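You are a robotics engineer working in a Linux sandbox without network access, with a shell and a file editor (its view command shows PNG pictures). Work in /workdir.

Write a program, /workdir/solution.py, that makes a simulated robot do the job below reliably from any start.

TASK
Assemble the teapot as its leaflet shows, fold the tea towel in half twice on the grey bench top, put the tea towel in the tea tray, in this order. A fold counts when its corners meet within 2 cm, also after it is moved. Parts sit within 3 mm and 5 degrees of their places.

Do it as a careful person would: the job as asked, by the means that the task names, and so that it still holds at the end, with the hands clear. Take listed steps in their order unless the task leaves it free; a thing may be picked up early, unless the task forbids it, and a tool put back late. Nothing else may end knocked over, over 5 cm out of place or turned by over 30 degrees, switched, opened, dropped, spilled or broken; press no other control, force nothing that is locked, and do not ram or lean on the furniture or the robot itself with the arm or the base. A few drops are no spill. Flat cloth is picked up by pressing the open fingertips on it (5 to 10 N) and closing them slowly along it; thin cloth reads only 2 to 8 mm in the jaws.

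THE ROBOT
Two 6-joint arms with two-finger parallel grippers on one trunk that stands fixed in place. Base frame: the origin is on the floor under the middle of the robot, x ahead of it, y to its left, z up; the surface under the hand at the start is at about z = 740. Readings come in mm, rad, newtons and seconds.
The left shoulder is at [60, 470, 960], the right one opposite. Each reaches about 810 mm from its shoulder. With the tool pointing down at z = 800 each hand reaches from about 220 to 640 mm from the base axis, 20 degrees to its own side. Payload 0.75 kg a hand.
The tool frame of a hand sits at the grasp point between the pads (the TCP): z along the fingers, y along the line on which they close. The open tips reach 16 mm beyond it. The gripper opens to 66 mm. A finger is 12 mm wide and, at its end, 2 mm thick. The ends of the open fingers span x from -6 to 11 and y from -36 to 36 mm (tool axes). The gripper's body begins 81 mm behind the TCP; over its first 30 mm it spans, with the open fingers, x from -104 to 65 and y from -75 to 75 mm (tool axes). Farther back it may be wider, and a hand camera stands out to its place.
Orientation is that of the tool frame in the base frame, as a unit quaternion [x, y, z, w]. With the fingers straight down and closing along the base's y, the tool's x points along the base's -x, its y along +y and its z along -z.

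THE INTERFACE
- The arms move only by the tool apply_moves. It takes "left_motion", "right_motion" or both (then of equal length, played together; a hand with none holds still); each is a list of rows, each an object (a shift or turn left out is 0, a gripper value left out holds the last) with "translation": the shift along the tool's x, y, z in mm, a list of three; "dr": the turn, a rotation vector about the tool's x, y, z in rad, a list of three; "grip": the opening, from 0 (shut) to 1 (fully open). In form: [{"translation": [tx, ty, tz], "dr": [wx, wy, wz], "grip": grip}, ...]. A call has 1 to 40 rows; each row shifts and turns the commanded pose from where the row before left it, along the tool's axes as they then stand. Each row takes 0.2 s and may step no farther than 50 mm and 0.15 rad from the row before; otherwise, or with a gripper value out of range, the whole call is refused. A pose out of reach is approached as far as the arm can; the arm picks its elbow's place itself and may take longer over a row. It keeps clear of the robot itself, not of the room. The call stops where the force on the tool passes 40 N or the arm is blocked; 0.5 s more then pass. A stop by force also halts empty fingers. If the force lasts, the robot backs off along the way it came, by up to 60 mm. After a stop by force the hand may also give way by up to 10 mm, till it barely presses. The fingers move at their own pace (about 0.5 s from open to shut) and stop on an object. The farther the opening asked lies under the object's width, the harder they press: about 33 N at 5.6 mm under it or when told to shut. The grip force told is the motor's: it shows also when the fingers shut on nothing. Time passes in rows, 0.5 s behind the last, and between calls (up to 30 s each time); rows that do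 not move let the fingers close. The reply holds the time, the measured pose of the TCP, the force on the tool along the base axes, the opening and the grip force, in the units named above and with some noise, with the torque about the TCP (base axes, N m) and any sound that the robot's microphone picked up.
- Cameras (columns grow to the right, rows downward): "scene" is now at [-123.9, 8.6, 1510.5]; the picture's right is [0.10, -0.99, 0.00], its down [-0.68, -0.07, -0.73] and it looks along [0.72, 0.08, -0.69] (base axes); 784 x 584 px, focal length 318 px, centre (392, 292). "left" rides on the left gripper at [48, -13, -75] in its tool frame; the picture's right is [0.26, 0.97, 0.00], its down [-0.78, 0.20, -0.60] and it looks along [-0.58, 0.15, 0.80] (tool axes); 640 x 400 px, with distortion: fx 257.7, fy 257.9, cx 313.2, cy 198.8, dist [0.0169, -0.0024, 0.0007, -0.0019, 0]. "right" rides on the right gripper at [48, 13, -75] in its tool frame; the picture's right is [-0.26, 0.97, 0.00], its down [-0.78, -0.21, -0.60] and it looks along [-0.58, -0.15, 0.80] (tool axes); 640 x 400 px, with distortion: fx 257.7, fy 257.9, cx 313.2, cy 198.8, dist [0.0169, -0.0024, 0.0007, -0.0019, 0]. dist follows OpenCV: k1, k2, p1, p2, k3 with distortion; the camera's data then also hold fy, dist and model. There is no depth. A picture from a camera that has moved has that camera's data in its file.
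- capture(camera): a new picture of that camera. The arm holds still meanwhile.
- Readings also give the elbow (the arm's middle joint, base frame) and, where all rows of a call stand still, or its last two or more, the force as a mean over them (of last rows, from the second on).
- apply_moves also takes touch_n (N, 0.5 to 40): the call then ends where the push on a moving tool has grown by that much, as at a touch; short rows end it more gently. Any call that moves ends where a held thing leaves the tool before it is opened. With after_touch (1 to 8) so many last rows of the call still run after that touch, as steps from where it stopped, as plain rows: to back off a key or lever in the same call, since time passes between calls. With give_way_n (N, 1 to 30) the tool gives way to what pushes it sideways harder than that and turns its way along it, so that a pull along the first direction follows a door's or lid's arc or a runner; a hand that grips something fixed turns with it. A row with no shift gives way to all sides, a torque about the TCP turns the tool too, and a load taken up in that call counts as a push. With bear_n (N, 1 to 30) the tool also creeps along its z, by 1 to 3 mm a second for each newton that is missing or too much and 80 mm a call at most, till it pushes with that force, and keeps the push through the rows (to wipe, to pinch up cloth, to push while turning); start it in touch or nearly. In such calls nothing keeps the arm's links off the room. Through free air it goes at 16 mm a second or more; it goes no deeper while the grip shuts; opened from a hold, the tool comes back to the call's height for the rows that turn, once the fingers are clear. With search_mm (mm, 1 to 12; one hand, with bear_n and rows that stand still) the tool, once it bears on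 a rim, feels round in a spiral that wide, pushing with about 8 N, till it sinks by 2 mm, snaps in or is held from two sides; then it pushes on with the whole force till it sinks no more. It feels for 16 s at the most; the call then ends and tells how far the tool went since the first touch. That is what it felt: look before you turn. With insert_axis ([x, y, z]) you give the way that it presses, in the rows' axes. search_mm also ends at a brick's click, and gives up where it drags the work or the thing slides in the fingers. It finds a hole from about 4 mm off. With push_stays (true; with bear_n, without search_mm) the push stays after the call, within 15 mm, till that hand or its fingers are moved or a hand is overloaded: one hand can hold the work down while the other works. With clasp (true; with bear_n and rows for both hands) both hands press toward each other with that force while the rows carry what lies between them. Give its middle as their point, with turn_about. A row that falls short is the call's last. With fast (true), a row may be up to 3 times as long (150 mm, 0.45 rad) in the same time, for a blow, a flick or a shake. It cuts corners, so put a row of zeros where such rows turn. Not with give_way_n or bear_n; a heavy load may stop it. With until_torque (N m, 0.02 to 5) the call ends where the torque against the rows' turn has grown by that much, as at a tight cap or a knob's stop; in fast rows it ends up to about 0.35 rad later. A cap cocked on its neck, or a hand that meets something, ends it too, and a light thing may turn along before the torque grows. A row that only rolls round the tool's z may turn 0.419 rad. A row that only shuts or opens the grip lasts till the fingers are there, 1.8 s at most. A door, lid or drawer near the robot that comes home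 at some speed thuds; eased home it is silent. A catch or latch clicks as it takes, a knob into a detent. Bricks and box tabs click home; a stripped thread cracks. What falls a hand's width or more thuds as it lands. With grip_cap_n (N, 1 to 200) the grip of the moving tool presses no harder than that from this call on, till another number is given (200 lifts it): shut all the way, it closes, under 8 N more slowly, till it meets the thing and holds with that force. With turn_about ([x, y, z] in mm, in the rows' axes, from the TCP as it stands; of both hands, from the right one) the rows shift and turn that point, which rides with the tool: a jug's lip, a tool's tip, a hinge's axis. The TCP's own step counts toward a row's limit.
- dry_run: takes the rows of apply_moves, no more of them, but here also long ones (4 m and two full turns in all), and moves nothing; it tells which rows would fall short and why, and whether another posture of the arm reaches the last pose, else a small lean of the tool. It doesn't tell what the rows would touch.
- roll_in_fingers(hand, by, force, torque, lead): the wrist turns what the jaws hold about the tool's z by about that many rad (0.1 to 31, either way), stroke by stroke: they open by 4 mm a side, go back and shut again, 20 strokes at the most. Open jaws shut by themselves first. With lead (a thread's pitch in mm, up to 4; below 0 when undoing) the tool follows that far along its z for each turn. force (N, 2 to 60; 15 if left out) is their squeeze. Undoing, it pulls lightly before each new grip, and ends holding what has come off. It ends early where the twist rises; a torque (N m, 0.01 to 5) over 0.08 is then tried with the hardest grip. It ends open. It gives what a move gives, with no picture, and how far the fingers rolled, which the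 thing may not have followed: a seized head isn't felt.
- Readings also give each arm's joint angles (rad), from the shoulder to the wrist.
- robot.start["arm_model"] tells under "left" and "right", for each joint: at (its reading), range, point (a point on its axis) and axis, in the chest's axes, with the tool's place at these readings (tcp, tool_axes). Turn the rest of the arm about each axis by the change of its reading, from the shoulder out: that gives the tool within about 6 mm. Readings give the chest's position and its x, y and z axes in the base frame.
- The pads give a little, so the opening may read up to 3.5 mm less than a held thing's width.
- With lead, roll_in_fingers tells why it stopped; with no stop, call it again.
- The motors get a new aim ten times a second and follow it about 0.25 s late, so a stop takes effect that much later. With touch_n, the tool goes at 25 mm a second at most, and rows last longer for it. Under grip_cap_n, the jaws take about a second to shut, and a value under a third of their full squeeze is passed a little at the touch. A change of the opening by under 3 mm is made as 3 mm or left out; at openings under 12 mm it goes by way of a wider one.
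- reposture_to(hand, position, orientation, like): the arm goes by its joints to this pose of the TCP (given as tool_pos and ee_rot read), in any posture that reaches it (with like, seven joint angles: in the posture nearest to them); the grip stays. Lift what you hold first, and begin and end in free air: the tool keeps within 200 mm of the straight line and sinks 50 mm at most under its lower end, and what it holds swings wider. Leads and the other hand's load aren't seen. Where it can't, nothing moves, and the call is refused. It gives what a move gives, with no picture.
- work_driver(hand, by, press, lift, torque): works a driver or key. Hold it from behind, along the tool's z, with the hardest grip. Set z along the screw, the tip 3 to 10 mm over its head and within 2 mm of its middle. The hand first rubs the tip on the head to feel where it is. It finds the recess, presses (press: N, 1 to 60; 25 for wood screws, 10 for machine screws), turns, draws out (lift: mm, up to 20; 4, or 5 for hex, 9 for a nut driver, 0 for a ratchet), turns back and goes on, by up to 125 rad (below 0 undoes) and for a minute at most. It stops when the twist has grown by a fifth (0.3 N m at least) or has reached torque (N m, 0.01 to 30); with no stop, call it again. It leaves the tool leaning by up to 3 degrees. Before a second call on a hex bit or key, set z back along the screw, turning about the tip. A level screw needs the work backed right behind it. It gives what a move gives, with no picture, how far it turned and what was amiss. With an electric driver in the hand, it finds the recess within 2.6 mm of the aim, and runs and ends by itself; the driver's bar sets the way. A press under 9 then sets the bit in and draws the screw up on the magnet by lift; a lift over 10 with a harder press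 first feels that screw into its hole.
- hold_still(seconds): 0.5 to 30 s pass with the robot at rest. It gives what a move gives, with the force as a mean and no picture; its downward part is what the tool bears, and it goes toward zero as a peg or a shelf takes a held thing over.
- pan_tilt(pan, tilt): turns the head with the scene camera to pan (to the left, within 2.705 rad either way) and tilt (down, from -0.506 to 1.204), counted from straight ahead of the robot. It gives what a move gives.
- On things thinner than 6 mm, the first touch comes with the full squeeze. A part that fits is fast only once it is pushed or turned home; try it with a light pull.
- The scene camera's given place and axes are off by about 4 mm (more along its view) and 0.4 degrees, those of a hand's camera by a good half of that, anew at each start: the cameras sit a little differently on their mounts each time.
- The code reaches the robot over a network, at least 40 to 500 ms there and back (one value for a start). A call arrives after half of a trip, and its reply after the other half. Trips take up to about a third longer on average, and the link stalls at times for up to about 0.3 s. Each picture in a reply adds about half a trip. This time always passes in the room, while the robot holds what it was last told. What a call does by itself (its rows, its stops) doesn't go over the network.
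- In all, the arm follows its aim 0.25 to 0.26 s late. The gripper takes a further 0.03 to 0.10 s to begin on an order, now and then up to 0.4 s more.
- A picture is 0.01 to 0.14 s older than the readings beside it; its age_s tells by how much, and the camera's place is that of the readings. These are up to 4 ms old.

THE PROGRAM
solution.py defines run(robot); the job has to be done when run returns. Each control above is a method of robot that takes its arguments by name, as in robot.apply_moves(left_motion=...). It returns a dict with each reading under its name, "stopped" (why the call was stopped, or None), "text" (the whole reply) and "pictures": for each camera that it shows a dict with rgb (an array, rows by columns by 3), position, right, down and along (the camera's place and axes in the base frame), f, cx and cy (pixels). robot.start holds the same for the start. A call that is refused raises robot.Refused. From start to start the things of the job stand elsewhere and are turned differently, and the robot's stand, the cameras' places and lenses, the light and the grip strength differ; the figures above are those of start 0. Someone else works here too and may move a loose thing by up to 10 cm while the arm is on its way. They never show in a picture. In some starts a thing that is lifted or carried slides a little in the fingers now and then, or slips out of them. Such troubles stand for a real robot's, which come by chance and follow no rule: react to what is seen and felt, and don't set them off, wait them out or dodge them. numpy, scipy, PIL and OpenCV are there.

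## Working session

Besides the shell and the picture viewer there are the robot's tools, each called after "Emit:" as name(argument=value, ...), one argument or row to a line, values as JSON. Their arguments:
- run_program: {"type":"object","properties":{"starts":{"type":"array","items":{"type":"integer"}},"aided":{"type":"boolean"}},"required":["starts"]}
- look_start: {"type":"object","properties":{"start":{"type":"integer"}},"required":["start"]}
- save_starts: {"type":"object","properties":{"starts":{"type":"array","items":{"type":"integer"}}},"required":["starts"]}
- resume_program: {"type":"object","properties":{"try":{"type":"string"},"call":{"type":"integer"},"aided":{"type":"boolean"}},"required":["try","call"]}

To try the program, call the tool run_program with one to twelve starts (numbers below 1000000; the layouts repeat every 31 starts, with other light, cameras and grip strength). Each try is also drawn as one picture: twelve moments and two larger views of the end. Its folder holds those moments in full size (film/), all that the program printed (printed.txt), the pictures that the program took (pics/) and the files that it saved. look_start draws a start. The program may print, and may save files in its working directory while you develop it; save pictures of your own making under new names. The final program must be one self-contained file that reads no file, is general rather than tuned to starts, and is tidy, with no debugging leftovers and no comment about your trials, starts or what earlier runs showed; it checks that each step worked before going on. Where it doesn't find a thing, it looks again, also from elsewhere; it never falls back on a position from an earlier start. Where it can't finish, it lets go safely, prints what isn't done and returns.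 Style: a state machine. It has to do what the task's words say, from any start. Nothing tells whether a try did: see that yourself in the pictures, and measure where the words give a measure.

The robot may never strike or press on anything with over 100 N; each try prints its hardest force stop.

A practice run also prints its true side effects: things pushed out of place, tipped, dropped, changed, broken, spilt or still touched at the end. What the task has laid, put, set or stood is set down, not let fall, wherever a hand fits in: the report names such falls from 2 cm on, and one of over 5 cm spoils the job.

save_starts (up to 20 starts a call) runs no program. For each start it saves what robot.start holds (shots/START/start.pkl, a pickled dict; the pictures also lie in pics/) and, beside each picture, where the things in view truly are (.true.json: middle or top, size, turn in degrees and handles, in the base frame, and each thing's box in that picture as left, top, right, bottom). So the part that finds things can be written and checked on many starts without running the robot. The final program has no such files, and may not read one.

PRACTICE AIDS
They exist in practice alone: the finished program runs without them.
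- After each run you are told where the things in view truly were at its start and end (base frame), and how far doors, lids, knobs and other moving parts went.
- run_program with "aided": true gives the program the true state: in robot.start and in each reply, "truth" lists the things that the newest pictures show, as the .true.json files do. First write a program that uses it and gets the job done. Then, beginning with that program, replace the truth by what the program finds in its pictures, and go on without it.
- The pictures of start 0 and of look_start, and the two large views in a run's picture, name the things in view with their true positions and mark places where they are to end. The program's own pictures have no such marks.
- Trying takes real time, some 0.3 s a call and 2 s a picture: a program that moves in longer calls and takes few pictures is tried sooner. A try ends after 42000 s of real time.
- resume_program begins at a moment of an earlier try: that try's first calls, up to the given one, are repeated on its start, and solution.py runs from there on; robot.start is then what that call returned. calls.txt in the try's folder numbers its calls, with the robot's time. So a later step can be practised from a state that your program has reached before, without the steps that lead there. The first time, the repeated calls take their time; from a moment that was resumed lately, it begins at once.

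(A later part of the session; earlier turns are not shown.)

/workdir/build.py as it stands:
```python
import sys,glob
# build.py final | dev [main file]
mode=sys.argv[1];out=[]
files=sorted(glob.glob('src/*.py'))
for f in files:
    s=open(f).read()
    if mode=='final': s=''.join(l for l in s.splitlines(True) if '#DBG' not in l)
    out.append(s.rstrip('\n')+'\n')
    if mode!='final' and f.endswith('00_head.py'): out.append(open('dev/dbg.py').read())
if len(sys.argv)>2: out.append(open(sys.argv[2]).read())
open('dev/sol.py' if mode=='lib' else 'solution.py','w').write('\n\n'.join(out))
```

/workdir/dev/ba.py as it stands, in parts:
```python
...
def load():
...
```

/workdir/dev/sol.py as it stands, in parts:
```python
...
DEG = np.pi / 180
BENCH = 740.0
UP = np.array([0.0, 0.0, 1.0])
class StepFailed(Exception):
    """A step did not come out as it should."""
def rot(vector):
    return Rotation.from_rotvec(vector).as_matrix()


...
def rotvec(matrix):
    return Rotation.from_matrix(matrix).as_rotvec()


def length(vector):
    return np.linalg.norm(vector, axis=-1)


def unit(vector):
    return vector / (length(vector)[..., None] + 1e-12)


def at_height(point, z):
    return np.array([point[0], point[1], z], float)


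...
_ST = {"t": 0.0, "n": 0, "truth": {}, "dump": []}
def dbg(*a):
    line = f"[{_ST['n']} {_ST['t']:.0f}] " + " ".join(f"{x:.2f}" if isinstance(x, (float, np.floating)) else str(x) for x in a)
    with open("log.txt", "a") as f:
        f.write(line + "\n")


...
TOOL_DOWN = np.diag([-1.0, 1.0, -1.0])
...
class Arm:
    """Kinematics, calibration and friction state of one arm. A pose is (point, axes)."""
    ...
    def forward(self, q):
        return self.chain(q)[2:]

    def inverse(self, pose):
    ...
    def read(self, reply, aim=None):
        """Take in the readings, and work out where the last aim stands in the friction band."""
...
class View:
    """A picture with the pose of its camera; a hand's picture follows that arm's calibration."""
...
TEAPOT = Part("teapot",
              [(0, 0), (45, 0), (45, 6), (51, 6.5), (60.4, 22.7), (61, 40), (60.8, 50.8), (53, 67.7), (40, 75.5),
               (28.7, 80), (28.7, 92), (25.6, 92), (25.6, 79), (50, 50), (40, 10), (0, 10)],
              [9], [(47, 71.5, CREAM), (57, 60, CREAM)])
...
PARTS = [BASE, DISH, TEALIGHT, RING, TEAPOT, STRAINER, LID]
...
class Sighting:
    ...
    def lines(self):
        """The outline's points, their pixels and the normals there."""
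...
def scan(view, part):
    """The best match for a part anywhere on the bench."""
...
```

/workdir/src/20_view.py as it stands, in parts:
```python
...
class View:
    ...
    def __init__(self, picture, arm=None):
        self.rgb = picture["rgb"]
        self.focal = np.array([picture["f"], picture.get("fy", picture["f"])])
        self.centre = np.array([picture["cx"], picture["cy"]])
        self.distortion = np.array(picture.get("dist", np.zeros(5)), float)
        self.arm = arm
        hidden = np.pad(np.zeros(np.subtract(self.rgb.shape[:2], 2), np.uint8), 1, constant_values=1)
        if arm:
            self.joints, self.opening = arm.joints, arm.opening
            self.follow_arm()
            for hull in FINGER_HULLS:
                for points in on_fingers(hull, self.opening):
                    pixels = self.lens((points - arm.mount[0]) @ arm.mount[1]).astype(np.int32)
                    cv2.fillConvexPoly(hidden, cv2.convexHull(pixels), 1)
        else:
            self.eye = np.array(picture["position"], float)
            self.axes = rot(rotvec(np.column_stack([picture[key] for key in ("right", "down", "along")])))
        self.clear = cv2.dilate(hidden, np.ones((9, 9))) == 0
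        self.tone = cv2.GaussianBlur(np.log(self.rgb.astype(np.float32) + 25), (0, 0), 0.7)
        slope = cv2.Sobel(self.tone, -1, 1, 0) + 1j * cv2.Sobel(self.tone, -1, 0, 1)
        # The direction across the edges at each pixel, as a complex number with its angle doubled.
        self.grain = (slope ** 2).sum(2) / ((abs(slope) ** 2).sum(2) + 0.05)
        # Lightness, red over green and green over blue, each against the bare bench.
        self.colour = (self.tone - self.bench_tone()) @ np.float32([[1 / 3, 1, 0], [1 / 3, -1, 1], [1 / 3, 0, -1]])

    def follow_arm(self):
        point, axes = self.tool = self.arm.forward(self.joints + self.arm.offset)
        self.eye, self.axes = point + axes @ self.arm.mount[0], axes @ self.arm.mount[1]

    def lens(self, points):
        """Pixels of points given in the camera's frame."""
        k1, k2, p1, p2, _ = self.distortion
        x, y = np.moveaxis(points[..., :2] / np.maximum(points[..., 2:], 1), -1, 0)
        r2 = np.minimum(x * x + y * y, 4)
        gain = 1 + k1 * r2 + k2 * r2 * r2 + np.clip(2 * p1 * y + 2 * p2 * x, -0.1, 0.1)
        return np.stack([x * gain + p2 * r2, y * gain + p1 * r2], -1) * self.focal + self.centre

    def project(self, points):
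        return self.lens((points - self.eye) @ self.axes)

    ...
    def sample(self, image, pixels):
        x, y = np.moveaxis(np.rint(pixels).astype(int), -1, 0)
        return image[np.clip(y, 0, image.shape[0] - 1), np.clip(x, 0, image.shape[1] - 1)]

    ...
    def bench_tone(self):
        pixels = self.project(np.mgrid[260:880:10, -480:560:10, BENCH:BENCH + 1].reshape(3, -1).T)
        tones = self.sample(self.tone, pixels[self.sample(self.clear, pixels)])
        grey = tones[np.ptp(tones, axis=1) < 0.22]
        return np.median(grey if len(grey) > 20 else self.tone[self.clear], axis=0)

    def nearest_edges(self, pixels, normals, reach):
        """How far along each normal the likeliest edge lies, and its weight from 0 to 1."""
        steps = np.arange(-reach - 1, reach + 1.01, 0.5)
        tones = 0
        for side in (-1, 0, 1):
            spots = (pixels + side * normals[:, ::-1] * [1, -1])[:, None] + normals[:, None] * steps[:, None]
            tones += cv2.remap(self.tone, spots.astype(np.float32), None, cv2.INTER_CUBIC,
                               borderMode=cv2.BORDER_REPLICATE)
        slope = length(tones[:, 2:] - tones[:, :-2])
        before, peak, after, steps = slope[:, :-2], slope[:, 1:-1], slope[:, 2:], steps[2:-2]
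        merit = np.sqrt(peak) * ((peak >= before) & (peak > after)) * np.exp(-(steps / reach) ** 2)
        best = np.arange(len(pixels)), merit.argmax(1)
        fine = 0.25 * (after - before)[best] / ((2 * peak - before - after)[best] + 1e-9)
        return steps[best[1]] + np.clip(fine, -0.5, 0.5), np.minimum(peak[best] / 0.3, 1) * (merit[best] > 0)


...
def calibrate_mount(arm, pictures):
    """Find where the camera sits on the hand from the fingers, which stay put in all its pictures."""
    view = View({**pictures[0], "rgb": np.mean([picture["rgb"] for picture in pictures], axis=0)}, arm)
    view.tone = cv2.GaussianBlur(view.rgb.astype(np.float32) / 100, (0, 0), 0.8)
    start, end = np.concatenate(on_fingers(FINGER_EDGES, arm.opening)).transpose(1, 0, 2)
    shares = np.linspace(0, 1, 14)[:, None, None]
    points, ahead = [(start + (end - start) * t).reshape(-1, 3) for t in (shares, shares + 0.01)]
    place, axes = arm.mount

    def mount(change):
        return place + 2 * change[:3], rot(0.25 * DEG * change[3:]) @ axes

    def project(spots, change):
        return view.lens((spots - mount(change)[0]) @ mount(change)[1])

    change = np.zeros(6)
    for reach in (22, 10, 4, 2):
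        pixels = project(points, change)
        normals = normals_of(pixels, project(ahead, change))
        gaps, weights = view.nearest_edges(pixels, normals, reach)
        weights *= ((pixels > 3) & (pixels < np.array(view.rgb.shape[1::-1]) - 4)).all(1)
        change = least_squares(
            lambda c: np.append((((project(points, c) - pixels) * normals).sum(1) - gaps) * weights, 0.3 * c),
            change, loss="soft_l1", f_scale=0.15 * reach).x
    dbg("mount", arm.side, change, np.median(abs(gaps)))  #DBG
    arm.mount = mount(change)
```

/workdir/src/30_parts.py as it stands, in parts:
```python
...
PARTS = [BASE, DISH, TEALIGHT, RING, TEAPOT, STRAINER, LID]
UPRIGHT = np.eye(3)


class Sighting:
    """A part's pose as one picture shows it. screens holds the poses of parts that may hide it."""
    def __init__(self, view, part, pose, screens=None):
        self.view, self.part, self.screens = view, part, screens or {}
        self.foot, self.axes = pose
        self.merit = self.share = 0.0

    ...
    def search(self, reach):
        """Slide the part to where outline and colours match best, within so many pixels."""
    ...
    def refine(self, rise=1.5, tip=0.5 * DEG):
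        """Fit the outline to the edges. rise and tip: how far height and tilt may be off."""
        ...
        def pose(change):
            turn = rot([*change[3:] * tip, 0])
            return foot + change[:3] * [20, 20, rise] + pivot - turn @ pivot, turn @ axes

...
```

```bash
cd /workdir && cut -c1-330 runs/008_start4/log.txt; cat > dev/scan_t.py <<'E'
import sys,json,glob;sys.path.insert(0,'dev')
from sol import *
ims=[]
for f in sorted(glob.glob('runs/008*/d.pkl')):
    d=pickle.load(open(f,'rb'));t0=time.time();v=View(d['scene']);T={t['name'].split()[-1]:t for t in d['truth']};o=f[9:-6]
    for p in PARTS:
        s=scan(v,p);t=T.get(p.name.split()[-1]);e=s.foot[:2]-t['centre'][:2]
        o+=f" {p.name.split()[-1][:5]} {s.merit:.2f} ({e[0]:.0f},{e[1]:.0f})"
    print(o,round(time.time()-t0,1));ims.append(v.rgb[40:400,:,::-1])
cv2.imwrite('/tmp/m.png',np.vstack([np.hstack(ims[i:i+2]) for i in(0,4,6)]))
E
python3 dev/scan_t.py
```

```text
[31 72] 260 150 every row is in reach
[32 72] 240 150 left hand would fall short: row 3 (row 3: the arm would meet the robot's body; short by 12.0 mm and 0.0 rad; no clear posture reaches the last pose from here; it does with the tool turned by [0.0, 0.262, 0.0] rad about the base axes)
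[33 72] 220 150 left hand would fall short: row 3 (row 3: the arm would meet the robot's body; short by 31.0 mm and 0.0 rad; no clear posture reaches the last pose from here; it does with the tool turned by [0.0, 0.524, 0.0] rad about the base axes)
[34 72] 200 150 left hand would fall short: row 3 (row 3: the arm would meet the robot's body; short by 52.0 mm and 0.0 rad; no clear posture reaches the last pose from here)
[35 72] 180 150 left hand would fall short: row 3 (row 3: the arm would meet the robot's body; short by 72.0 mm and 0.0 rad; no clear posture reaches the last pose from here)
[36 72] 260 300 every row is in reach
[37 72] 240 300 left hand would fall short: row 3 (row 3: the arm would meet the robot's body; short by 13.0 mm and 0.0 rad; no clear posture reaches the last pose from here; it does with the tool turned by [0.0, 0.262, 0.0] rad about the base axes)
[38 72] 220 300 left hand would fall short: row 3 (row 3: the arm would meet the robot's body; short by 31.0 mm and 0.0 rad; no clear posture reaches the last pose from here; it does with the tool turned by [0.0, 0.524, 0.0] rad about the base axes)
[39 72] 200 300 left hand would fall short: row 3 (row 3: the arm would meet the robot's body; short by 53.0 mm and 0.0 rad; no clear posture reaches the last pose from here)
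[40 72] 180 300 left hand would fall short: row 3 (row 3: the arm would meet the robot's body; short by 72.0 mm and 0.0 rad; no clear posture reaches the last pose from here)
start11 base 0.66 (13,-3) dish 0.71 (5,-6) teali 0.78 (12,-6) ring 0.61 (16,-1) teapo 0.61 (10,-1) strai 0.64 (13,-1) lid 0.68 (5,-8) 8.4
start19 base 0.76 (2,-7) dish 0.69 (0,-5) teali 0.76 (5,-7) ring 0.64 (1,-8) teapo 0.64 (1,-10) strai 0.63 (1,-8) lid 0.63 (8,-7) 7.9
start25 base 0.77 (4,4) dish 0.65 (4,6) teali 0.81 (7,5) ring 0.65 (5,5) teapo 0.71 (2,2) strai 0.64 (2,4) lid 0.64 (8,4) 7.7
start27 base 0.77 (6,-1) dish 0.63 (8,-1) teali 0.83 (11,-3) ring 0.68 (7,0) teapo 0.71 (4,-4) strai 0.66 (5,-1) lid 0.58 (10,-2) 7.9
start3 base 0.75 (2,-1) dish 0.56 (-12,1) teali 0.85 (-1,1) ring 0.62 (2,-3) teapo 0.74 (-0,-4) strai 0.65 (1,-2) lid 0.65 (-2,2) 6.7
start4 base 0.71 (-6,-6) dish 0.64 (-16,-2) teali 0.85 (-8,-5) ring 0.64 (-4,-9) teapo 0.71 (-3,-7) strai 0.62 (-1,-8) lid 0.64 (-8,-2) 7.2
start6 base 0.77 (3,-1) dish 0.74 (1,0) teali 0.87 (4,-0) ring 0.62 (3,-1) teapo 0.69 (2,-1) strai 0.59 (3,-1) lid 0.68 (4,-1) 11.2
start8 base 0.71 (-7,2) dish 0.66 (-10,5) teali 0.84 (-7,4) ring 0.61 (-8,1) teapo 0.71 (-6,2) strai 0.56 (-8,3) lid 0.70 (-7,3) 7.5
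```

View /tmp/m.png

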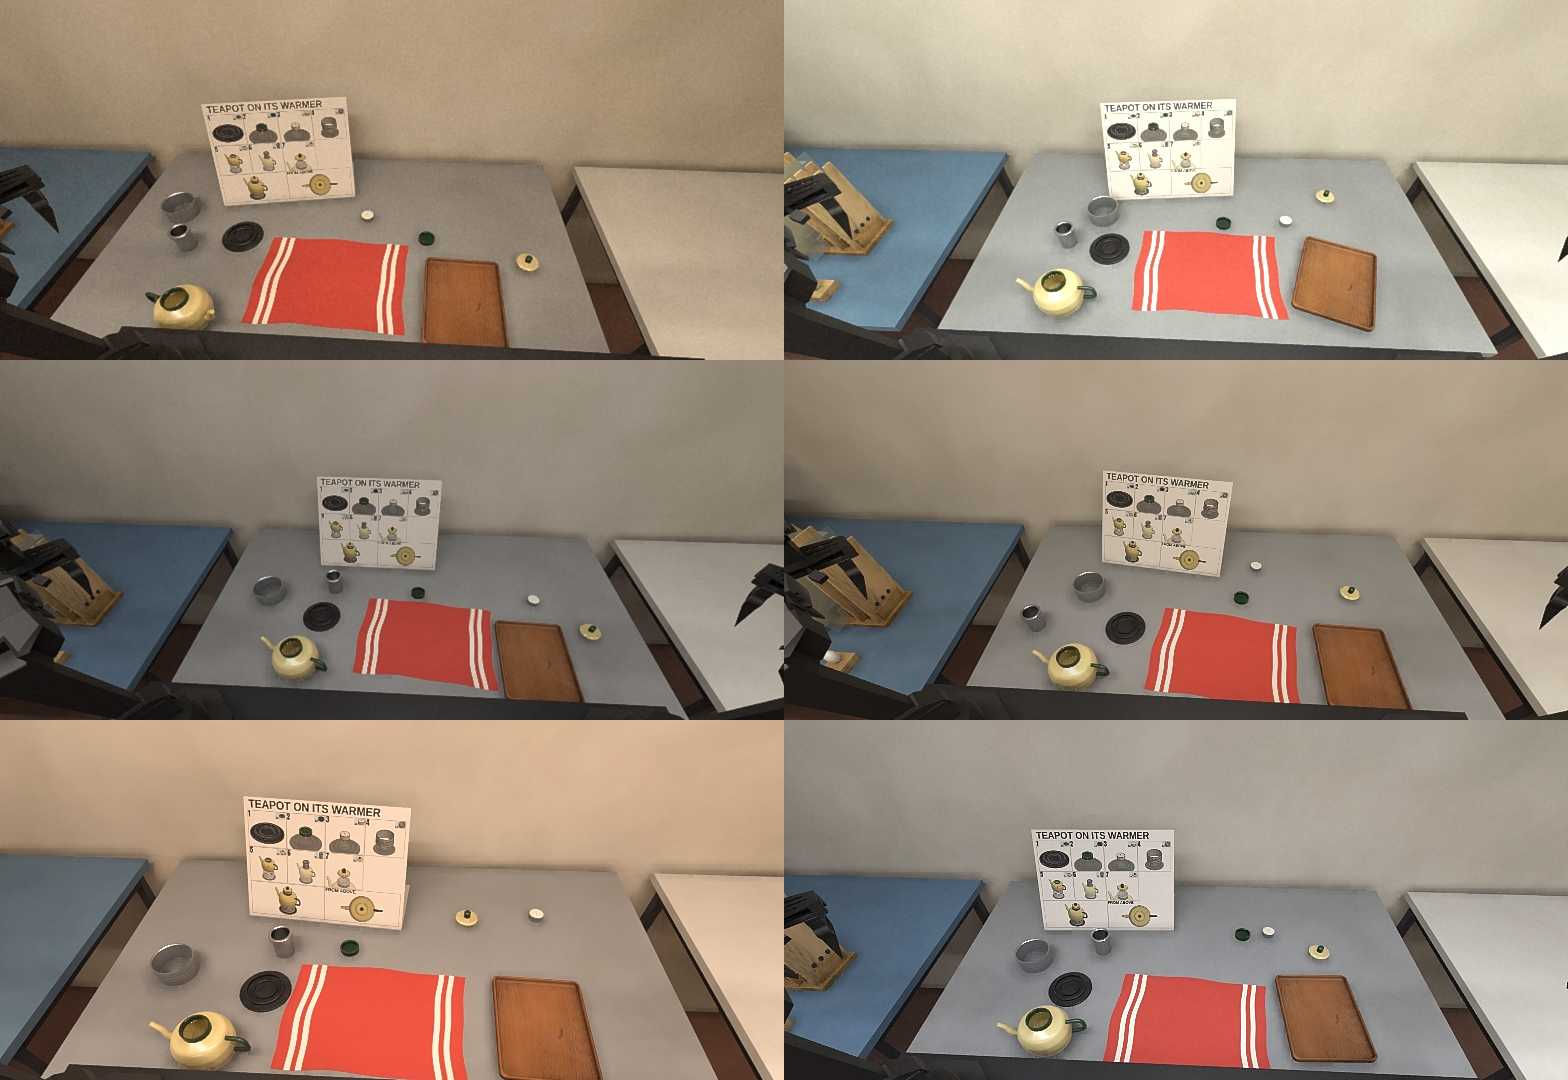

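```bash
cd /workdir && python3 - <<'E'
s=open('src/20_view.py').read()
s=s.replace("grey = tones[np.ptp(tones, axis=1) < 0.22]","grey = tones[abs(tones[:, 0] - tones[:, 1] - 0.05) < 0.2]")
open('src/20_view.py','w').write(s)
E
cat > src/40_calib.py <<'E'
# ---------------------------------------------------------------- calibration

def adjust(arms, scene, sightings, feet):
    """Fit the joints' offsets, the scene camera's pose and the parts' places to all sightings."""
    parts = list(feet)
    seen = np.array([(s.foot + s.axes[:, 2] * s.part.height / 2 - s.eye) @ s.camera_axes for s in sightings])
    rays, ranges = unit(seen), length(seen)
    across = 0.7 + 0.0015 * ranges
    along = 1.5 + 0.002 * ranges ** 2 / [s.part.radius for s in sightings]
    views = {s.view for s in sightings if s.view.arm}

    def errors(x):
        known = [x[:18]]
        for arm, offset in zip(arms, x[:12].reshape(2, 6)):
            arm.offset = offset * 2.5 * DEG
            # The readings are truest with the tool pointing down in the middle of the arm's range.
            point = at_height(arm.shoulder, 800) + [450, 0, 0]
            known.append((arm.forward(arm.inverse((point, TOOL_DOWN)) + arm.offset)[0] - point) / 3)
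        scene.correct(x[12:18] * [4, 4, 4, 0.4 * DEG, 0.4 * DEG, 0.4 * DEG])
        for view in views:
            view.follow_arm()
        feet.update({part: at_height(spot, BENCH) for part, spot in zip(parts, x[18:].reshape(-1, 2))})
        misses = [(feet[s.part] + UP * s.part.height / 2 - s.view.eye) @ s.view.axes for s in sightings] - seen
        depth = (misses * rays).sum(1)
        misses = misses / across[:, None] + rays * (depth / along - depth / across)[:, None]
        return np.concatenate([*known, (misses / (1 + (misses ** 2).sum(1, keepdims=True) / 4) ** 0.3).ravel()])

    start = np.concatenate([*(arm.offset / (2.5 * DEG) for arm in arms), np.zeros(6),
                            *(feet[part][:2] for part in parts)])
    errors(least_squares(errors, start, max_nfev=12).x)


def calibrate(arms, scene, found, views):
    """Work out the true poses of the arms from their pictures of the parts; returns the parts' places."""
    feet = {s.part: s.foot for s in found}

    def sight(view, reach, tip):
        view.follow_arm()
        poses = {part: (foot, UPRIGHT) for part, foot in feet.items()}
        near = [Sighting(view, part, pose, poses).search(reach) for part, pose in poses.items()
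                if length(pose[0] - view.eye) < 650]
        fitted = [s.refine(30, tip) for s in near if s.merit > 0.25 and s.share > 0.7]
        return [s for s in fitted if s.merit > GOOD_MATCH]

    sightings = []
    for view in views:
        known = sum(s.view.arm is view.arm for s in sightings)
        sightings += sight(view, 45 if known < 6 else 20, 2 * DEG)
        adjust(arms, scene, found + sightings, feet)
    sightings = [s for view in views for s in sight(view, 10, 0.3 * DEG)]
    adjust(arms, scene, found + sightings, feet)
    dbg("calibrated", [(a.offset / DEG, sum(s.view.arm is a for s in sightings)) for a in arms])  #DBG
    _ST["sightings"] = sightings  #DBG
    if any(sum(s.view.arm is arm for s in sightings) < 5 for arm in arms):
        raise StepFailed("a hand's camera saw too few parts to calibrate its arm")
    return feet
E
python3 - <<'E'
s=open('/workdir/src/20_view.py').read()
s=s.replace('''            self.eye = np.array(picture["position"], float)
            self.axes = rot(rotvec(np.column_stack([picture[key] for key in ("right", "down", "along")])))
''','''            axes = np.column_stack([picture[key] for key in ("right", "down", "along")])
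            self.given = np.array(picture["position"], float), rot(rotvec(axes))
            self.correct(np.zeros(6))
''').replace('''    def lens(self''','''    def correct(self, error):
        """Shift and turn the scene camera from its given pose, along its own axes."""
        point, axes = self.given
        self.error, self.eye, self.axes = error, point + axes @ error[:3], axes @ rot(error[3:])

    def lens(self''')
open('/workdir/src/20_view.py','w').write(s)
s=open('/workdir/src/30_parts.py').read()
s=s.replace("UPRIGHT = np.eye(3)\n","UPRIGHT = np.eye(3)\nGOOD_MATCH = 0.42\n").replace("        self.foot, self.axes = pose\n        self.merit","        self.eye, self.camera_axes = view.eye, view.axes\n        self.foot, self.axes = pose\n        self.merit")
open('/workdir/src/30_parts.py','w').write(s)
E
python3 build.py lib; cat > dev/cal_t.py <<'E'
import sys,json,glob,os;sys.path.insert(0,'dev')
from sol import *
import sol
M={}
for f in sorted(glob.glob('runs/008*/d.pkl'))[int(sys.argv[1])::2]:
    d=pickle.load(open(f,'rb'));v=View(d['scene']);T={t['name'].split()[-1]:t for t in d['truth']}
    tr={p:at_height(T[p.name.split()[-1]]['centre'],740) for p in PARTS}
    found=[Sighting(v,p,(tr[p],UPRIGHT)).search(8).refine() for p in PARTS];t0=time.time()
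    arms=[Arm('left'),Arm('right')];views=[]
    for a in arms:
        H=[h for h in d['hand'] if h['side']==a.side];calibrate_mount(a,[h['pic'] for h in H])
        for h in H: a.joints=h['q'];views.append(View(h['pic'],a))
    feet=calibrate(arms,v,found,views);S=sol._ST['sightings']
    print(f[9:-6],round(time.time()-t0),*[(a.offset/DEG) for a in arms],[sum(s.view.arm is a for s in S) for a in arms],*[(feet[p]-tr[p])[:2] for p in PARTS])
    for s in S:
        m=(s.foot+UP*s.part.height/2-s.eye)@s.camera_axes;q=(feet[s.part]+UP*s.part.height/2-s.view.eye)@s.view.axes
        M.setdefault(s.part.name,[]).append([s.merit*100,(length(m)/length(q)-1)*100,length(unit(m)*length(q)-q)])
    pickle.dump(([a.offset for a in arms],[a.mount for a in arms],v.error,{p.name:x for p,x in feet.items()}),open(f[:-5]+'cal.pkl','wb'))
for k,m in M.items(): print(k,len(m),*np.percentile(m,[5,50,95],axis=0).T)
E
export OMP_NUM_THREADS=1; python3 dev/cal_t.py 0 > /tmp/a & python3 dev/cal_t.py 1; wait; cat /tmp/a
```

```text
start19 7 [-0.2  0.2 -0.8  0.8  0.9 -2.8] [-0.1 -0.3  0.1  0.9 -0.   2. ] [13, 11] [ 1.2 -0.6] [-0.9  2.1] [-0.3  1.1] [ 1.6 -1.3] [ 0.5 -1. ] [ 1.5 -0.3] [1.  1.6]
start27 7 [-1.1  0.1 -0.4  2.9 -1.   3.9] [ 0.  -0.4  0.4  0.3 -1.2  3. ] [14, 16] [4.1 0.9] [4.  0.1] [ 3.4 -0. ] [4.7 1.2] [4.4 0.7] [4.7 1.7] [3.6 0.8]
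start4 7 [-0.8  0.3 -0.5  2.   1.7 -4.1] [ 0.8  0.2 -0.4 -1.6  1.6 -2.2] [14, 10] [-4.4 -0.7] [-5.6  1.8] [-4.8  2.7] [-2.8 -0.4] [-4.3 -0.6] [-2.9  0.5] [-3.   1.1]
start8 7 [ 1.  -0.4  0.2 -2.6  1.1  6. ] [ 1.  -0.  -0.  -2.5 -0.8  2.1] [18, 17] [-2.8  0.1] [ 1.6 -0.6] [ 1.6 -0.7] [-2.6  0.5] [-3.2 -1.6] [-1.8  0.2] [ 2.  -1.2]
teapot 10 [55.  70.1 84.6] [-0.9 -0.1  0.8] [0.1 0.5 1. ]
strainer 17 [54.2 65.6 73.1] [-0.3  0.6  1.6] [0.3 0.4 0.8]
warmer base 16 [77.9 82.9 87.8] [-0.1  0.7  1.4] [0.1 0.5 1.2]
warmer ring 16 [59.3 66.3 73.5] [-0.8 -0.2  1.2] [0.1 0.5 1.9]
tealight 19 [74.7 83.2 87.5] [1.8 2.2 2.8] [0.1 0.4 0.8]
candle dish 17 [67.7 72.3 85.8] [-0.6  1.9  5.7] [0.1 0.6 1.6]
lid 18 [60.3 83.1 92.5] [-0.1  0.7  1.4] [0.1 0.5 1.2]
start11 6 [ 0.4  0.2 -0.6 -1.5  0.4 -0.6] [-0.2 -0.3  0.6  0.7 -0.7 -1.6] [11, 10] [ 1.4 -1. ] [-0.3 -0.9] [ 1.  -1.8] [2.6 0.1] [ 1.5 -0.6] [2.1 0.3] [-0.4 -0.5]
start25 6 [-1.3 -0.1 -0.1  3.8 -0.6  2.4] [ 0.  -0.4  0.3  0.5 -0.3 -2.6] [14, 12] [3.5 2. ] [0.2 1.2] [0.3 1.4] [4.5 1.2] [2.9 2.2] [2.7 1.1] [0.4 0.8]
start3 7 [ 0.4  0.  -0.1 -2.3 -0.2 -1.5] [-0.1  0.4 -0.7 -0.2  2.1 -1.6] [18, 11] [-0.4 -3.1] [-4.9  0.3] [-4.6 -0.6] [ 0.6 -3.5] [-0.7 -3.5] [-0.8 -3.2] [-4.6 -2.2]
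start6 6 [ 0.2  0.2 -0.5 -0.5  1.5 -1.9] [-0.5  0.1 -0.5  1.4  0.9 -1.7] [13, 8] [-3.3  0.1] [-3.3  0.2] [-1.7  0.4] [-3.6  0.2] [-3.5 -0.3] [-3.3 -0.3] [-2.3  0.5]
teapot 12 [46.3 70.3 81.8] [-1.5 -0.2  0.7] [0.1 0.3 1.5]
warmer base 16 [72.2 80.4 87.7] [0.3 0.9 1.8] [0.1 0.3 1.1]
strainer 14 [50.  61.  70.9] [-0.4  0.9  1.5] [0.1 0.3 0.7]
warmer ring 13 [55.5 69.6 76.7] [-0.4  0.1  1.5] [0.3 0.7 1.1]
candle dish 14 [68.9 72.3 84.6] [0.2 2.3 3.4] [0.2 0.5 1.8]
lid 15 [60.9 84.5 93.2] [-0.2  0.4  1.5] [0.2 0.5 1. ]
tealight 13 [76.5 84.4 87. ] [1.9 2.8 3.4] [0.2 0.5 1.3]
```

```bash
cd /workdir && python3 - <<'E'
s=open('src/20_view.py').read()
old=s[s.index("        tones = 0\n"):s.index("        before, peak, after, steps")]
new='''        shades = 0
        for side in (-1, 0, 1):
            spots = (pixels + side * normals[:, ::-1] * [1, -1])[:, None] + normals[:, None] * steps[:, None]
            shades += cv2.remap(self.smooth, spots.astype(np.float32), None, cv2.INTER_CUBIC,
                                borderMode=cv2.BORDER_REPLICATE)
        slope = length((shades[:, 2:] - shades[:, :-2]) / shades.mean(1, keepdims=True))
'''
s=s.replace(old,new).replace("np.minimum(peak[best] / 0.3, 1)","np.minimum(peak[best] / 0.1, 1)")
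s=s.replace("        self.tone = cv2.GaussianBlur(np.log(self.rgb.astype(np.float32) + 25), (0, 0), 0.7)\n","        self.smooth = cv2.GaussianBlur(self.rgb.astype(np.float32) + 25, (0, 0), 0.7)\n        self.tone = np.log(self.smooth)\n")
s=s.replace("    view.tone = cv2.GaussianBlur(view.rgb.astype(np.float32) / 100, (0, 0), 0.8)\n","")
open('src/20_view.py','w').write(s)
E
python3 build.py lib; cat > dev/prof.py <<'E'
import sys,json,glob,os;sys.path.insert(0,'dev')
from sol import *
import sol
key=lambda p:p.name.split()[-1]
V=[];ARMS=[];FEET={}
OFFS={0:([-0.64,-0.46,0.68,1.69,-1.29,0.2],[0.82,-0.25,0.73,-1.53,-1.56,2.85]),1:([0.36,-0.09,0.0,-0.71,-0.08,1.86],[1.34,0.82,-1.13,-3.78,1.11,2.3]),2:([0.2,-0.0,-0.11,-0.41,0.18,-2.23],[-1.71,0.02,-0.28,4.69,0.2,-1.85]),9:([-1.05,0.43,-0.96,2.2,2.05,-1.28],[-0.82,-0.76,1.62,2.27,-2.86,0.71])}
def add(s,v,tr,tag):
    T={t['name'].split()[-1]:t for t in tr};v.keys={};v.tag=tag;v.x=np.zeros(6)
    for p in PARTS:
        t=T.get(key(p))
        if t and t['tilt']<1: k=(s,p,*t['centre'][:2]);FEET[k]=at_height(t['centre'],740);v.keys[p]=k
    v.tone=None;V.append(v)
for s in OFFS:
    d=pickle.load(open(f'runs/005_start{s}/log.pkl','rb'))['log']
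    for j,side in enumerate(('left','right')):
        a=Arm(side);a.read(d[7*j]['read']);calibrate_mount(a,[d[7*j]['pic']]);a.offset=np.array(OFFS[s][j])*DEG*([-1,1,1,-1,1,-1] if j==0 else 1);ARMS.append(a)
        for i,e in enumerate(d):
            if i>=14 and e['side']==side and not 19<i<32: a.read(e['read']);add(s,View(e['pic'],a),e['truth'],f'{s}_{i}')
for f in sorted(glob.glob('runs/008*/d.pkl')):
    d=pickle.load(open(f,'rb'));c=pickle.load(open(f[:-5]+'cal.pkl','rb'))
    for j,side in enumerate(('left','right')):
        a=Arm(side);a.offset=c[0][j];a.mount=c[1][j];ARMS.append(a)
        for h in d['hand']:
            if h['side']==side: a.joints=h['q'];add(f,View(h['pic'],a),d['truth'],f)
def setp(v):
    v.follow_arm();v.eye=v.eye+v.x[:3];v.axes=rot(v.x[3:]*DEG)@v.axes
N=6*len(V);ai={a:N+6*i for i,a in enumerate(ARMS)};N+=6*len(ARMS);oi={k:N+2*i for i,k in enumerate(FEET)};N+=2*len(FEET);pi={}
for p in PARTS: pi[p]=N;N+=p.section.size;p.s0=p.section.copy()
for reach in[5,5,4,4,3,3,3,2,2,2,2,2]:
    H=np.zeros((N,N));g=np.zeros(N);R={p:[] for p in PARTS};best={p:[] for p in PARTS}
    for vi,v in enumerate(V):
        setp(v);poses={p:(FEET[k],UPRIGHT) for p,k in v.keys.items()};a=v.arm;JA=[]
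        for e in np.eye(6):
            pt,ax=a.forward(v.joints+a.offset+e*1e-4*DEG);JA.append(np.r_[pt+ax@a.mount[0]-v.tool[0]-v.tool[1]@a.mount[0],rotvec(ax@v.tool[1].T)/DEG]/1e-4)
        for p,k in v.keys.items():
            s=Sighting(v,p,poses[p],{q:x for q,x in poses.items() if length(x[0]-v.eye)<length(FEET[k]-v.eye)})
            if s.distance>550: continue
            W,u,n=s.lines();ok=v.sample(v.clear,u)
            if ok.sum()<15: continue
            W,u,n=W[ok],u[ok],n[ok];d,w=v.nearest_edges(u,n,reach)
            JW=np.stack([((v.project(W+e*.01)-u)*n).sum(1)/.01 for e in np.eye(3)],1);Jc=np.hstack([-JW,-np.cross(W-v.eye,JW)*DEG])
            L=W-s.foot;rz=np.c_[length(L[:,:2]),L[:,2]];P=p.section;E=np.roll(P,-1,0)-P
            t=np.clip(((rz[:,None]-P)*E).sum(2)/(E*E).sum(1),0,1);i=length(rz[:,None]-P-t[...,None]*E).argmin(1);kk=np.arange(len(i));t=t[kk,i][:,None]
            jr=np.c_[(JW[:,:2]*unit(L[:,:2])).sum(1),JW[:,2]];Jp=np.zeros((len(i),len(P),2));Jp[kk,i]+=jr*(1-t);Jp[kk,(i+1)%len(P)]+=jr*t
            J=np.hstack([Jc,Jc@np.array(JA).T,JW[:,:2],Jp.reshape(len(i),-1)]);ix=np.r_[6*vi:6*vi+6,ai[a]:ai[a]+6,oi[k]:oi[k]+2,pi[p]:pi[p]+P.size]
            w=w/(1+(d/(reach/4))**2);H[np.ix_(ix,ix)]+=J.T@(J*w[:,None]);g[ix]+=J.T@(w*d);R[p].append(d)
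            if ok.mean()>.8: best[p].append((s.distance,vi,u))
        ix=np.r_[6*vi:6*vi+6];w=1/np.array([.5,.5,.5,.1,.1,.1])**2*4;H[ix,ix]+=w;g[ix]-=v.x*w
    for a in ARMS: ix=np.r_[ai[a]:ai[a]+6];H[ix,ix]+=1;g[ix]-=a.offset/DEG
    for k in FEET: w=4/(5 if k[1] is TEAPOT else .3)**2;ix=np.r_[oi[k]:oi[k]+2];H[ix,ix]+=w;g[ix]-=(FEET[k][:2]-k[2:])*w
    for p in PARTS:
        P=p.s0;w=np.full(P.shape,1/1.**2 if reach<5 else 1e4);w[P[:,1]==P[:,1].max(),1]=1e3;w[P[:,1]==0,1]=1e6;w[P[:,0]==0,0]=1e9
        ix=np.r_[pi[p]:pi[p]+P.size];H[ix,ix]+=w.ravel()+1;g[ix]-=(w*(p.section-P)).ravel()
        for a in range(len(P)):
            b=(a+1)%len(P)
            for q in(0,1):
                if P[a,q]==P[b,q]: ix=[pi[p]+2*a+q,pi[p]+2*b+q];H[np.ix_(ix,ix)]+=1e6*np.array([[1,-1],[-1,1]]);g[ix]-=1e6*(p.section[a,q]-p.section[b,q])*np.array([1,-1])
    dx=np.linalg.solve(H,g)
    for vi,v in enumerate(V): v.x=v.x+dx[6*vi:6*vi+6]
    for a in ARMS: a.offset=a.offset+dx[ai[a]:ai[a]+6]*DEG
    for k in FEET: FEET[k][:2]+=dx[oi[k]:oi[k]+2]
    for p in PARTS: p.__init__(p.name,np.round(p.section+dx[pi[p]:pi[p]+p.section.size].reshape(-1,2),2),p.creases,p.patches)
print(np.std([v.x for v in V],0)*[1,1,1,10,10,10])
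for a in ARMS:
    e=[a.forward(a.inverse((pt,TOOL_DOWN))+a.offset)[0]-pt for pt in (at_height(a.shoulder,z)+[r,0,0] for r,z in((450,800),(350,800),(450,950)))];print(a.offset/DEG,*e)
ims=[]
for p in PARTS:
    print(p.name,np.median(abs(np.concatenate(R[p]))).round(2),p.section.round(1).tolist());B=sorted(best[p],key=lambda x:x[0]);col=[]
    for _,vi,u in (B[0],B[3],B[7]):
        c=(u.max(0)+u.min(0))/2;k=270/(np.ptp(u,axis=0).max()*1.15);M=np.array([[-k,0,135+k*c[0]],[0,-k,135+k*c[1]]]);im=cv2.warpAffine((255*(V[vi].rgb[...,::-1]/255)**.7).astype('u1'),M,(270,270),flags=cv2.INTER_CUBIC)
        for q in u: cv2.circle(im,tuple(np.rint(135-k*(q-c)).astype(int).tolist()),0,(255,0,255),-1)
        col.append(im)
    ims.append(np.vstack(col))
cv2.imwrite('/tmp/m.png',np.hstack(ims))
E
time python3 dev/prof.py
```

```text
[0.3 0.2 0.2 0.4 0.5 0.3]
[ 0.6 -0.4  0.6 -1.7 -1.3 -0.2] [1.6 0.4 0.8] [1.1 0.1 0.5] [ 1.7 -0.6  0.2]
[ 0.8 -0.1  0.4 -1.6 -1.1  2.9] [ 1.6  2.  -0.4] [ 1.3  1.4 -0.4] [ 2.   1.  -0.7]
[-0.3 -0.  -0.1  0.7 -0.  -1.9] [ 0.7 -0.8  0.6] [ 0.8 -0.5  0.5] [ 0.5 -0.3  0.7]
[ 1.3  0.9 -1.2 -3.7  1.2  2.3] [ 1.6  0.  -1.7] [ 2.5 -0.5 -1.1] [ 1.5 -2.1 -0.5]
[-0.2 -0.  -0.1  0.4  0.2  2.2] [ 0.  -0.3  0.4] [ 0.1 -0.1  0.3] [-0.2 -0.   0.5]
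[-1.7 -0.1  0.   4.6 -0.1 -1.7] [ 1.1 -0.5  0.8] [1.  0.2 0.6] [0.8 2.3 1. ]
[ 1.1  0.5 -1.1 -2.4  2.4  1. ] [-2.3  2.   1.1] [-1.5  1.1  1.1] [-3.2  0.7  2.1]
[-0.8 -0.7  1.2  2.3 -2.1  0.8] [1.4 0.2 0.8] [0.4 0.4 0.4] [ 1.8  1.7 -0.3]
[ 0.5  0.1 -0.4 -1.5  0.4 -0.6] [0.8 0.2 0.6] [ 1.1 -0.   0.5] [ 0.5 -0.7  0.9]
[-0.2 -0.3  0.5  0.7 -0.8 -1.7] [0.2 0.3 0.4] [-0.2  0.3  0.2] [ 0.4  0.7 -0.1]
[-0.3  0.3 -0.7  0.8  0.9 -2.9] [ 0.7 -0.1  0.8] [1.2 0.1 0.8] [0.1 0.4 1.4]
[-0.3 -0.1 -0.1  0.8  0.2  2.3] [0.5 0.3 1.2] [0.6 0.4 1. ] [-0.   0.8  1.3]
[-1.5 -0.2  0.2  3.8 -0.6  2.3] [ 1.8 -1.6  1.2] [ 1.7 -0.7  0.9] [1.6 0.8 1.2]
[-0.1 -0.2  0.1  0.5 -0.2 -2.6] [0.5 0.7 1.3] [0.3 0.6 0.9] [0.1 1.  1.1]
[-1.3 -0.4  0.4  2.9 -1.3  3.8] [ 3.3 -2.4  1.9] [ 3.  -1.6  1.4] [ 2.9 -0.6  1.6]
[ 0.1 -0.4  0.6  0.3 -1.1  3.1] [0.6 1.4 0.4] [0.1 1.1 0.2] [ 0.8  1.6 -0.2]
[ 0.8 -0.3  0.2 -2.3 -0.4 -1.4] [ 0.7 -0.2  1.7] [ 0.5 -0.4  1.3] [ 0.3 -1.6  1.5]
[-0.1  1.  -1.8 -0.1  2.6 -1.7] [-0.2 -0.9 -0.3] [ 1.1 -0.7  0.1] [-1.  -0.9  1.3]
[-0.6  0.6 -0.9  2.   1.7 -3.9] [-1.3  0.9 -0.9] [-0.6  1.1 -0.5] [-1.5  2.1 -0. ]
[ 0.5  0.1 -0.4 -1.5  1.3 -2.3] [-2.4 -0.3  1. ] [-2.2 -0.5  0.8] [-2.9 -1.2  1.3]
[ 0.3  0.5 -0.9 -0.6  1.7 -2. ] [-1.4  0.4 -0.4] [-0.7  0.3 -0.1] [-1.7  0.1  0.4]
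[-0.7  0.4 -0.9  1.4  1.1 -1.9] [ 1.3 -1.4  0.8] [ 2.1 -0.9  0.8] [ 0.6 -0.6  1.6]
[ 1.  -0.2 -0.2 -2.6  1.3  6.1] [-2.7  0.8  2.5] [-2.6  0.2  2. ] [-3.6 -0.7  2.7]
[ 1.2 -0.2  0.3 -2.5 -1.   2.4] [2.  2.2 0.5] [1.7 1.4 0.3] [2.  0.5 0.3]
warmer base 0.23 [[-0.0, 0.0], [59.9, 0.0], [59.9, 4.5], [43.2, 4.5], [43.2, 4.5], [40.9, 13.0], [41.0, 13.0], [41.0, 5.0], [28.0, 5.0], [28.0, 10.9], [28.0, 10.9], [25.7, 5.3], [25.7, 5.0], [-0.0, 5.0]]
candle dish 0.35 [[-0.0, 0.0], [23.6, 0.0], [23.6, 12.9], [20.5, 12.9], [20.2, 12.5], [20.2, 3.0], [-0.0, 3.0]]
tealight 0.27 [[0.0, -0.0], [18.3, -0.0], [18.3, 16.0], [-0.0, 16.0]]
warmer ring 0.43 [[45.7, 0.0], [48.6, -0.0], [48.6, 45.0], [45.7, 45.0]]
teapot 0.32 [[0.0, -0.0], [46.2, -0.0], [46.2, 6.0], [51.4, 5.9], [60.3, 22.9], [61.4, 39.5], [60.8, 50.6], [53.2, 67.5], [40.0, 75.4], [28.9, 80.2], [28.9, 92.0], [25.9, 92.0], [25.9, 78.2], [50.0, 50.0], [40.0, 10.0], [0.0, 10.0]]
strainer 0.42 [[-0.0, 0.0], [24.4, 0.0], [24.4, 55.7], [29.0, 55.7], [29.0, 66.9], [22.4, 66.9], [22.1, 65.0], [22.1, 3.0], [-0.0, 3.0]]
lid 0.19 [[-0.0, 0.0], [18.9, 0.0], [18.9, 8.0], [29.8, 8.0], [29.8, 10.0], [25.7, 14.0], [8.7, 13.9], [8.7, 28.6], [5.4, 32.0], [-0.0, 32.0]]
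real	0m59.882s
user	0m57.151s
sys	0m2.077s
```

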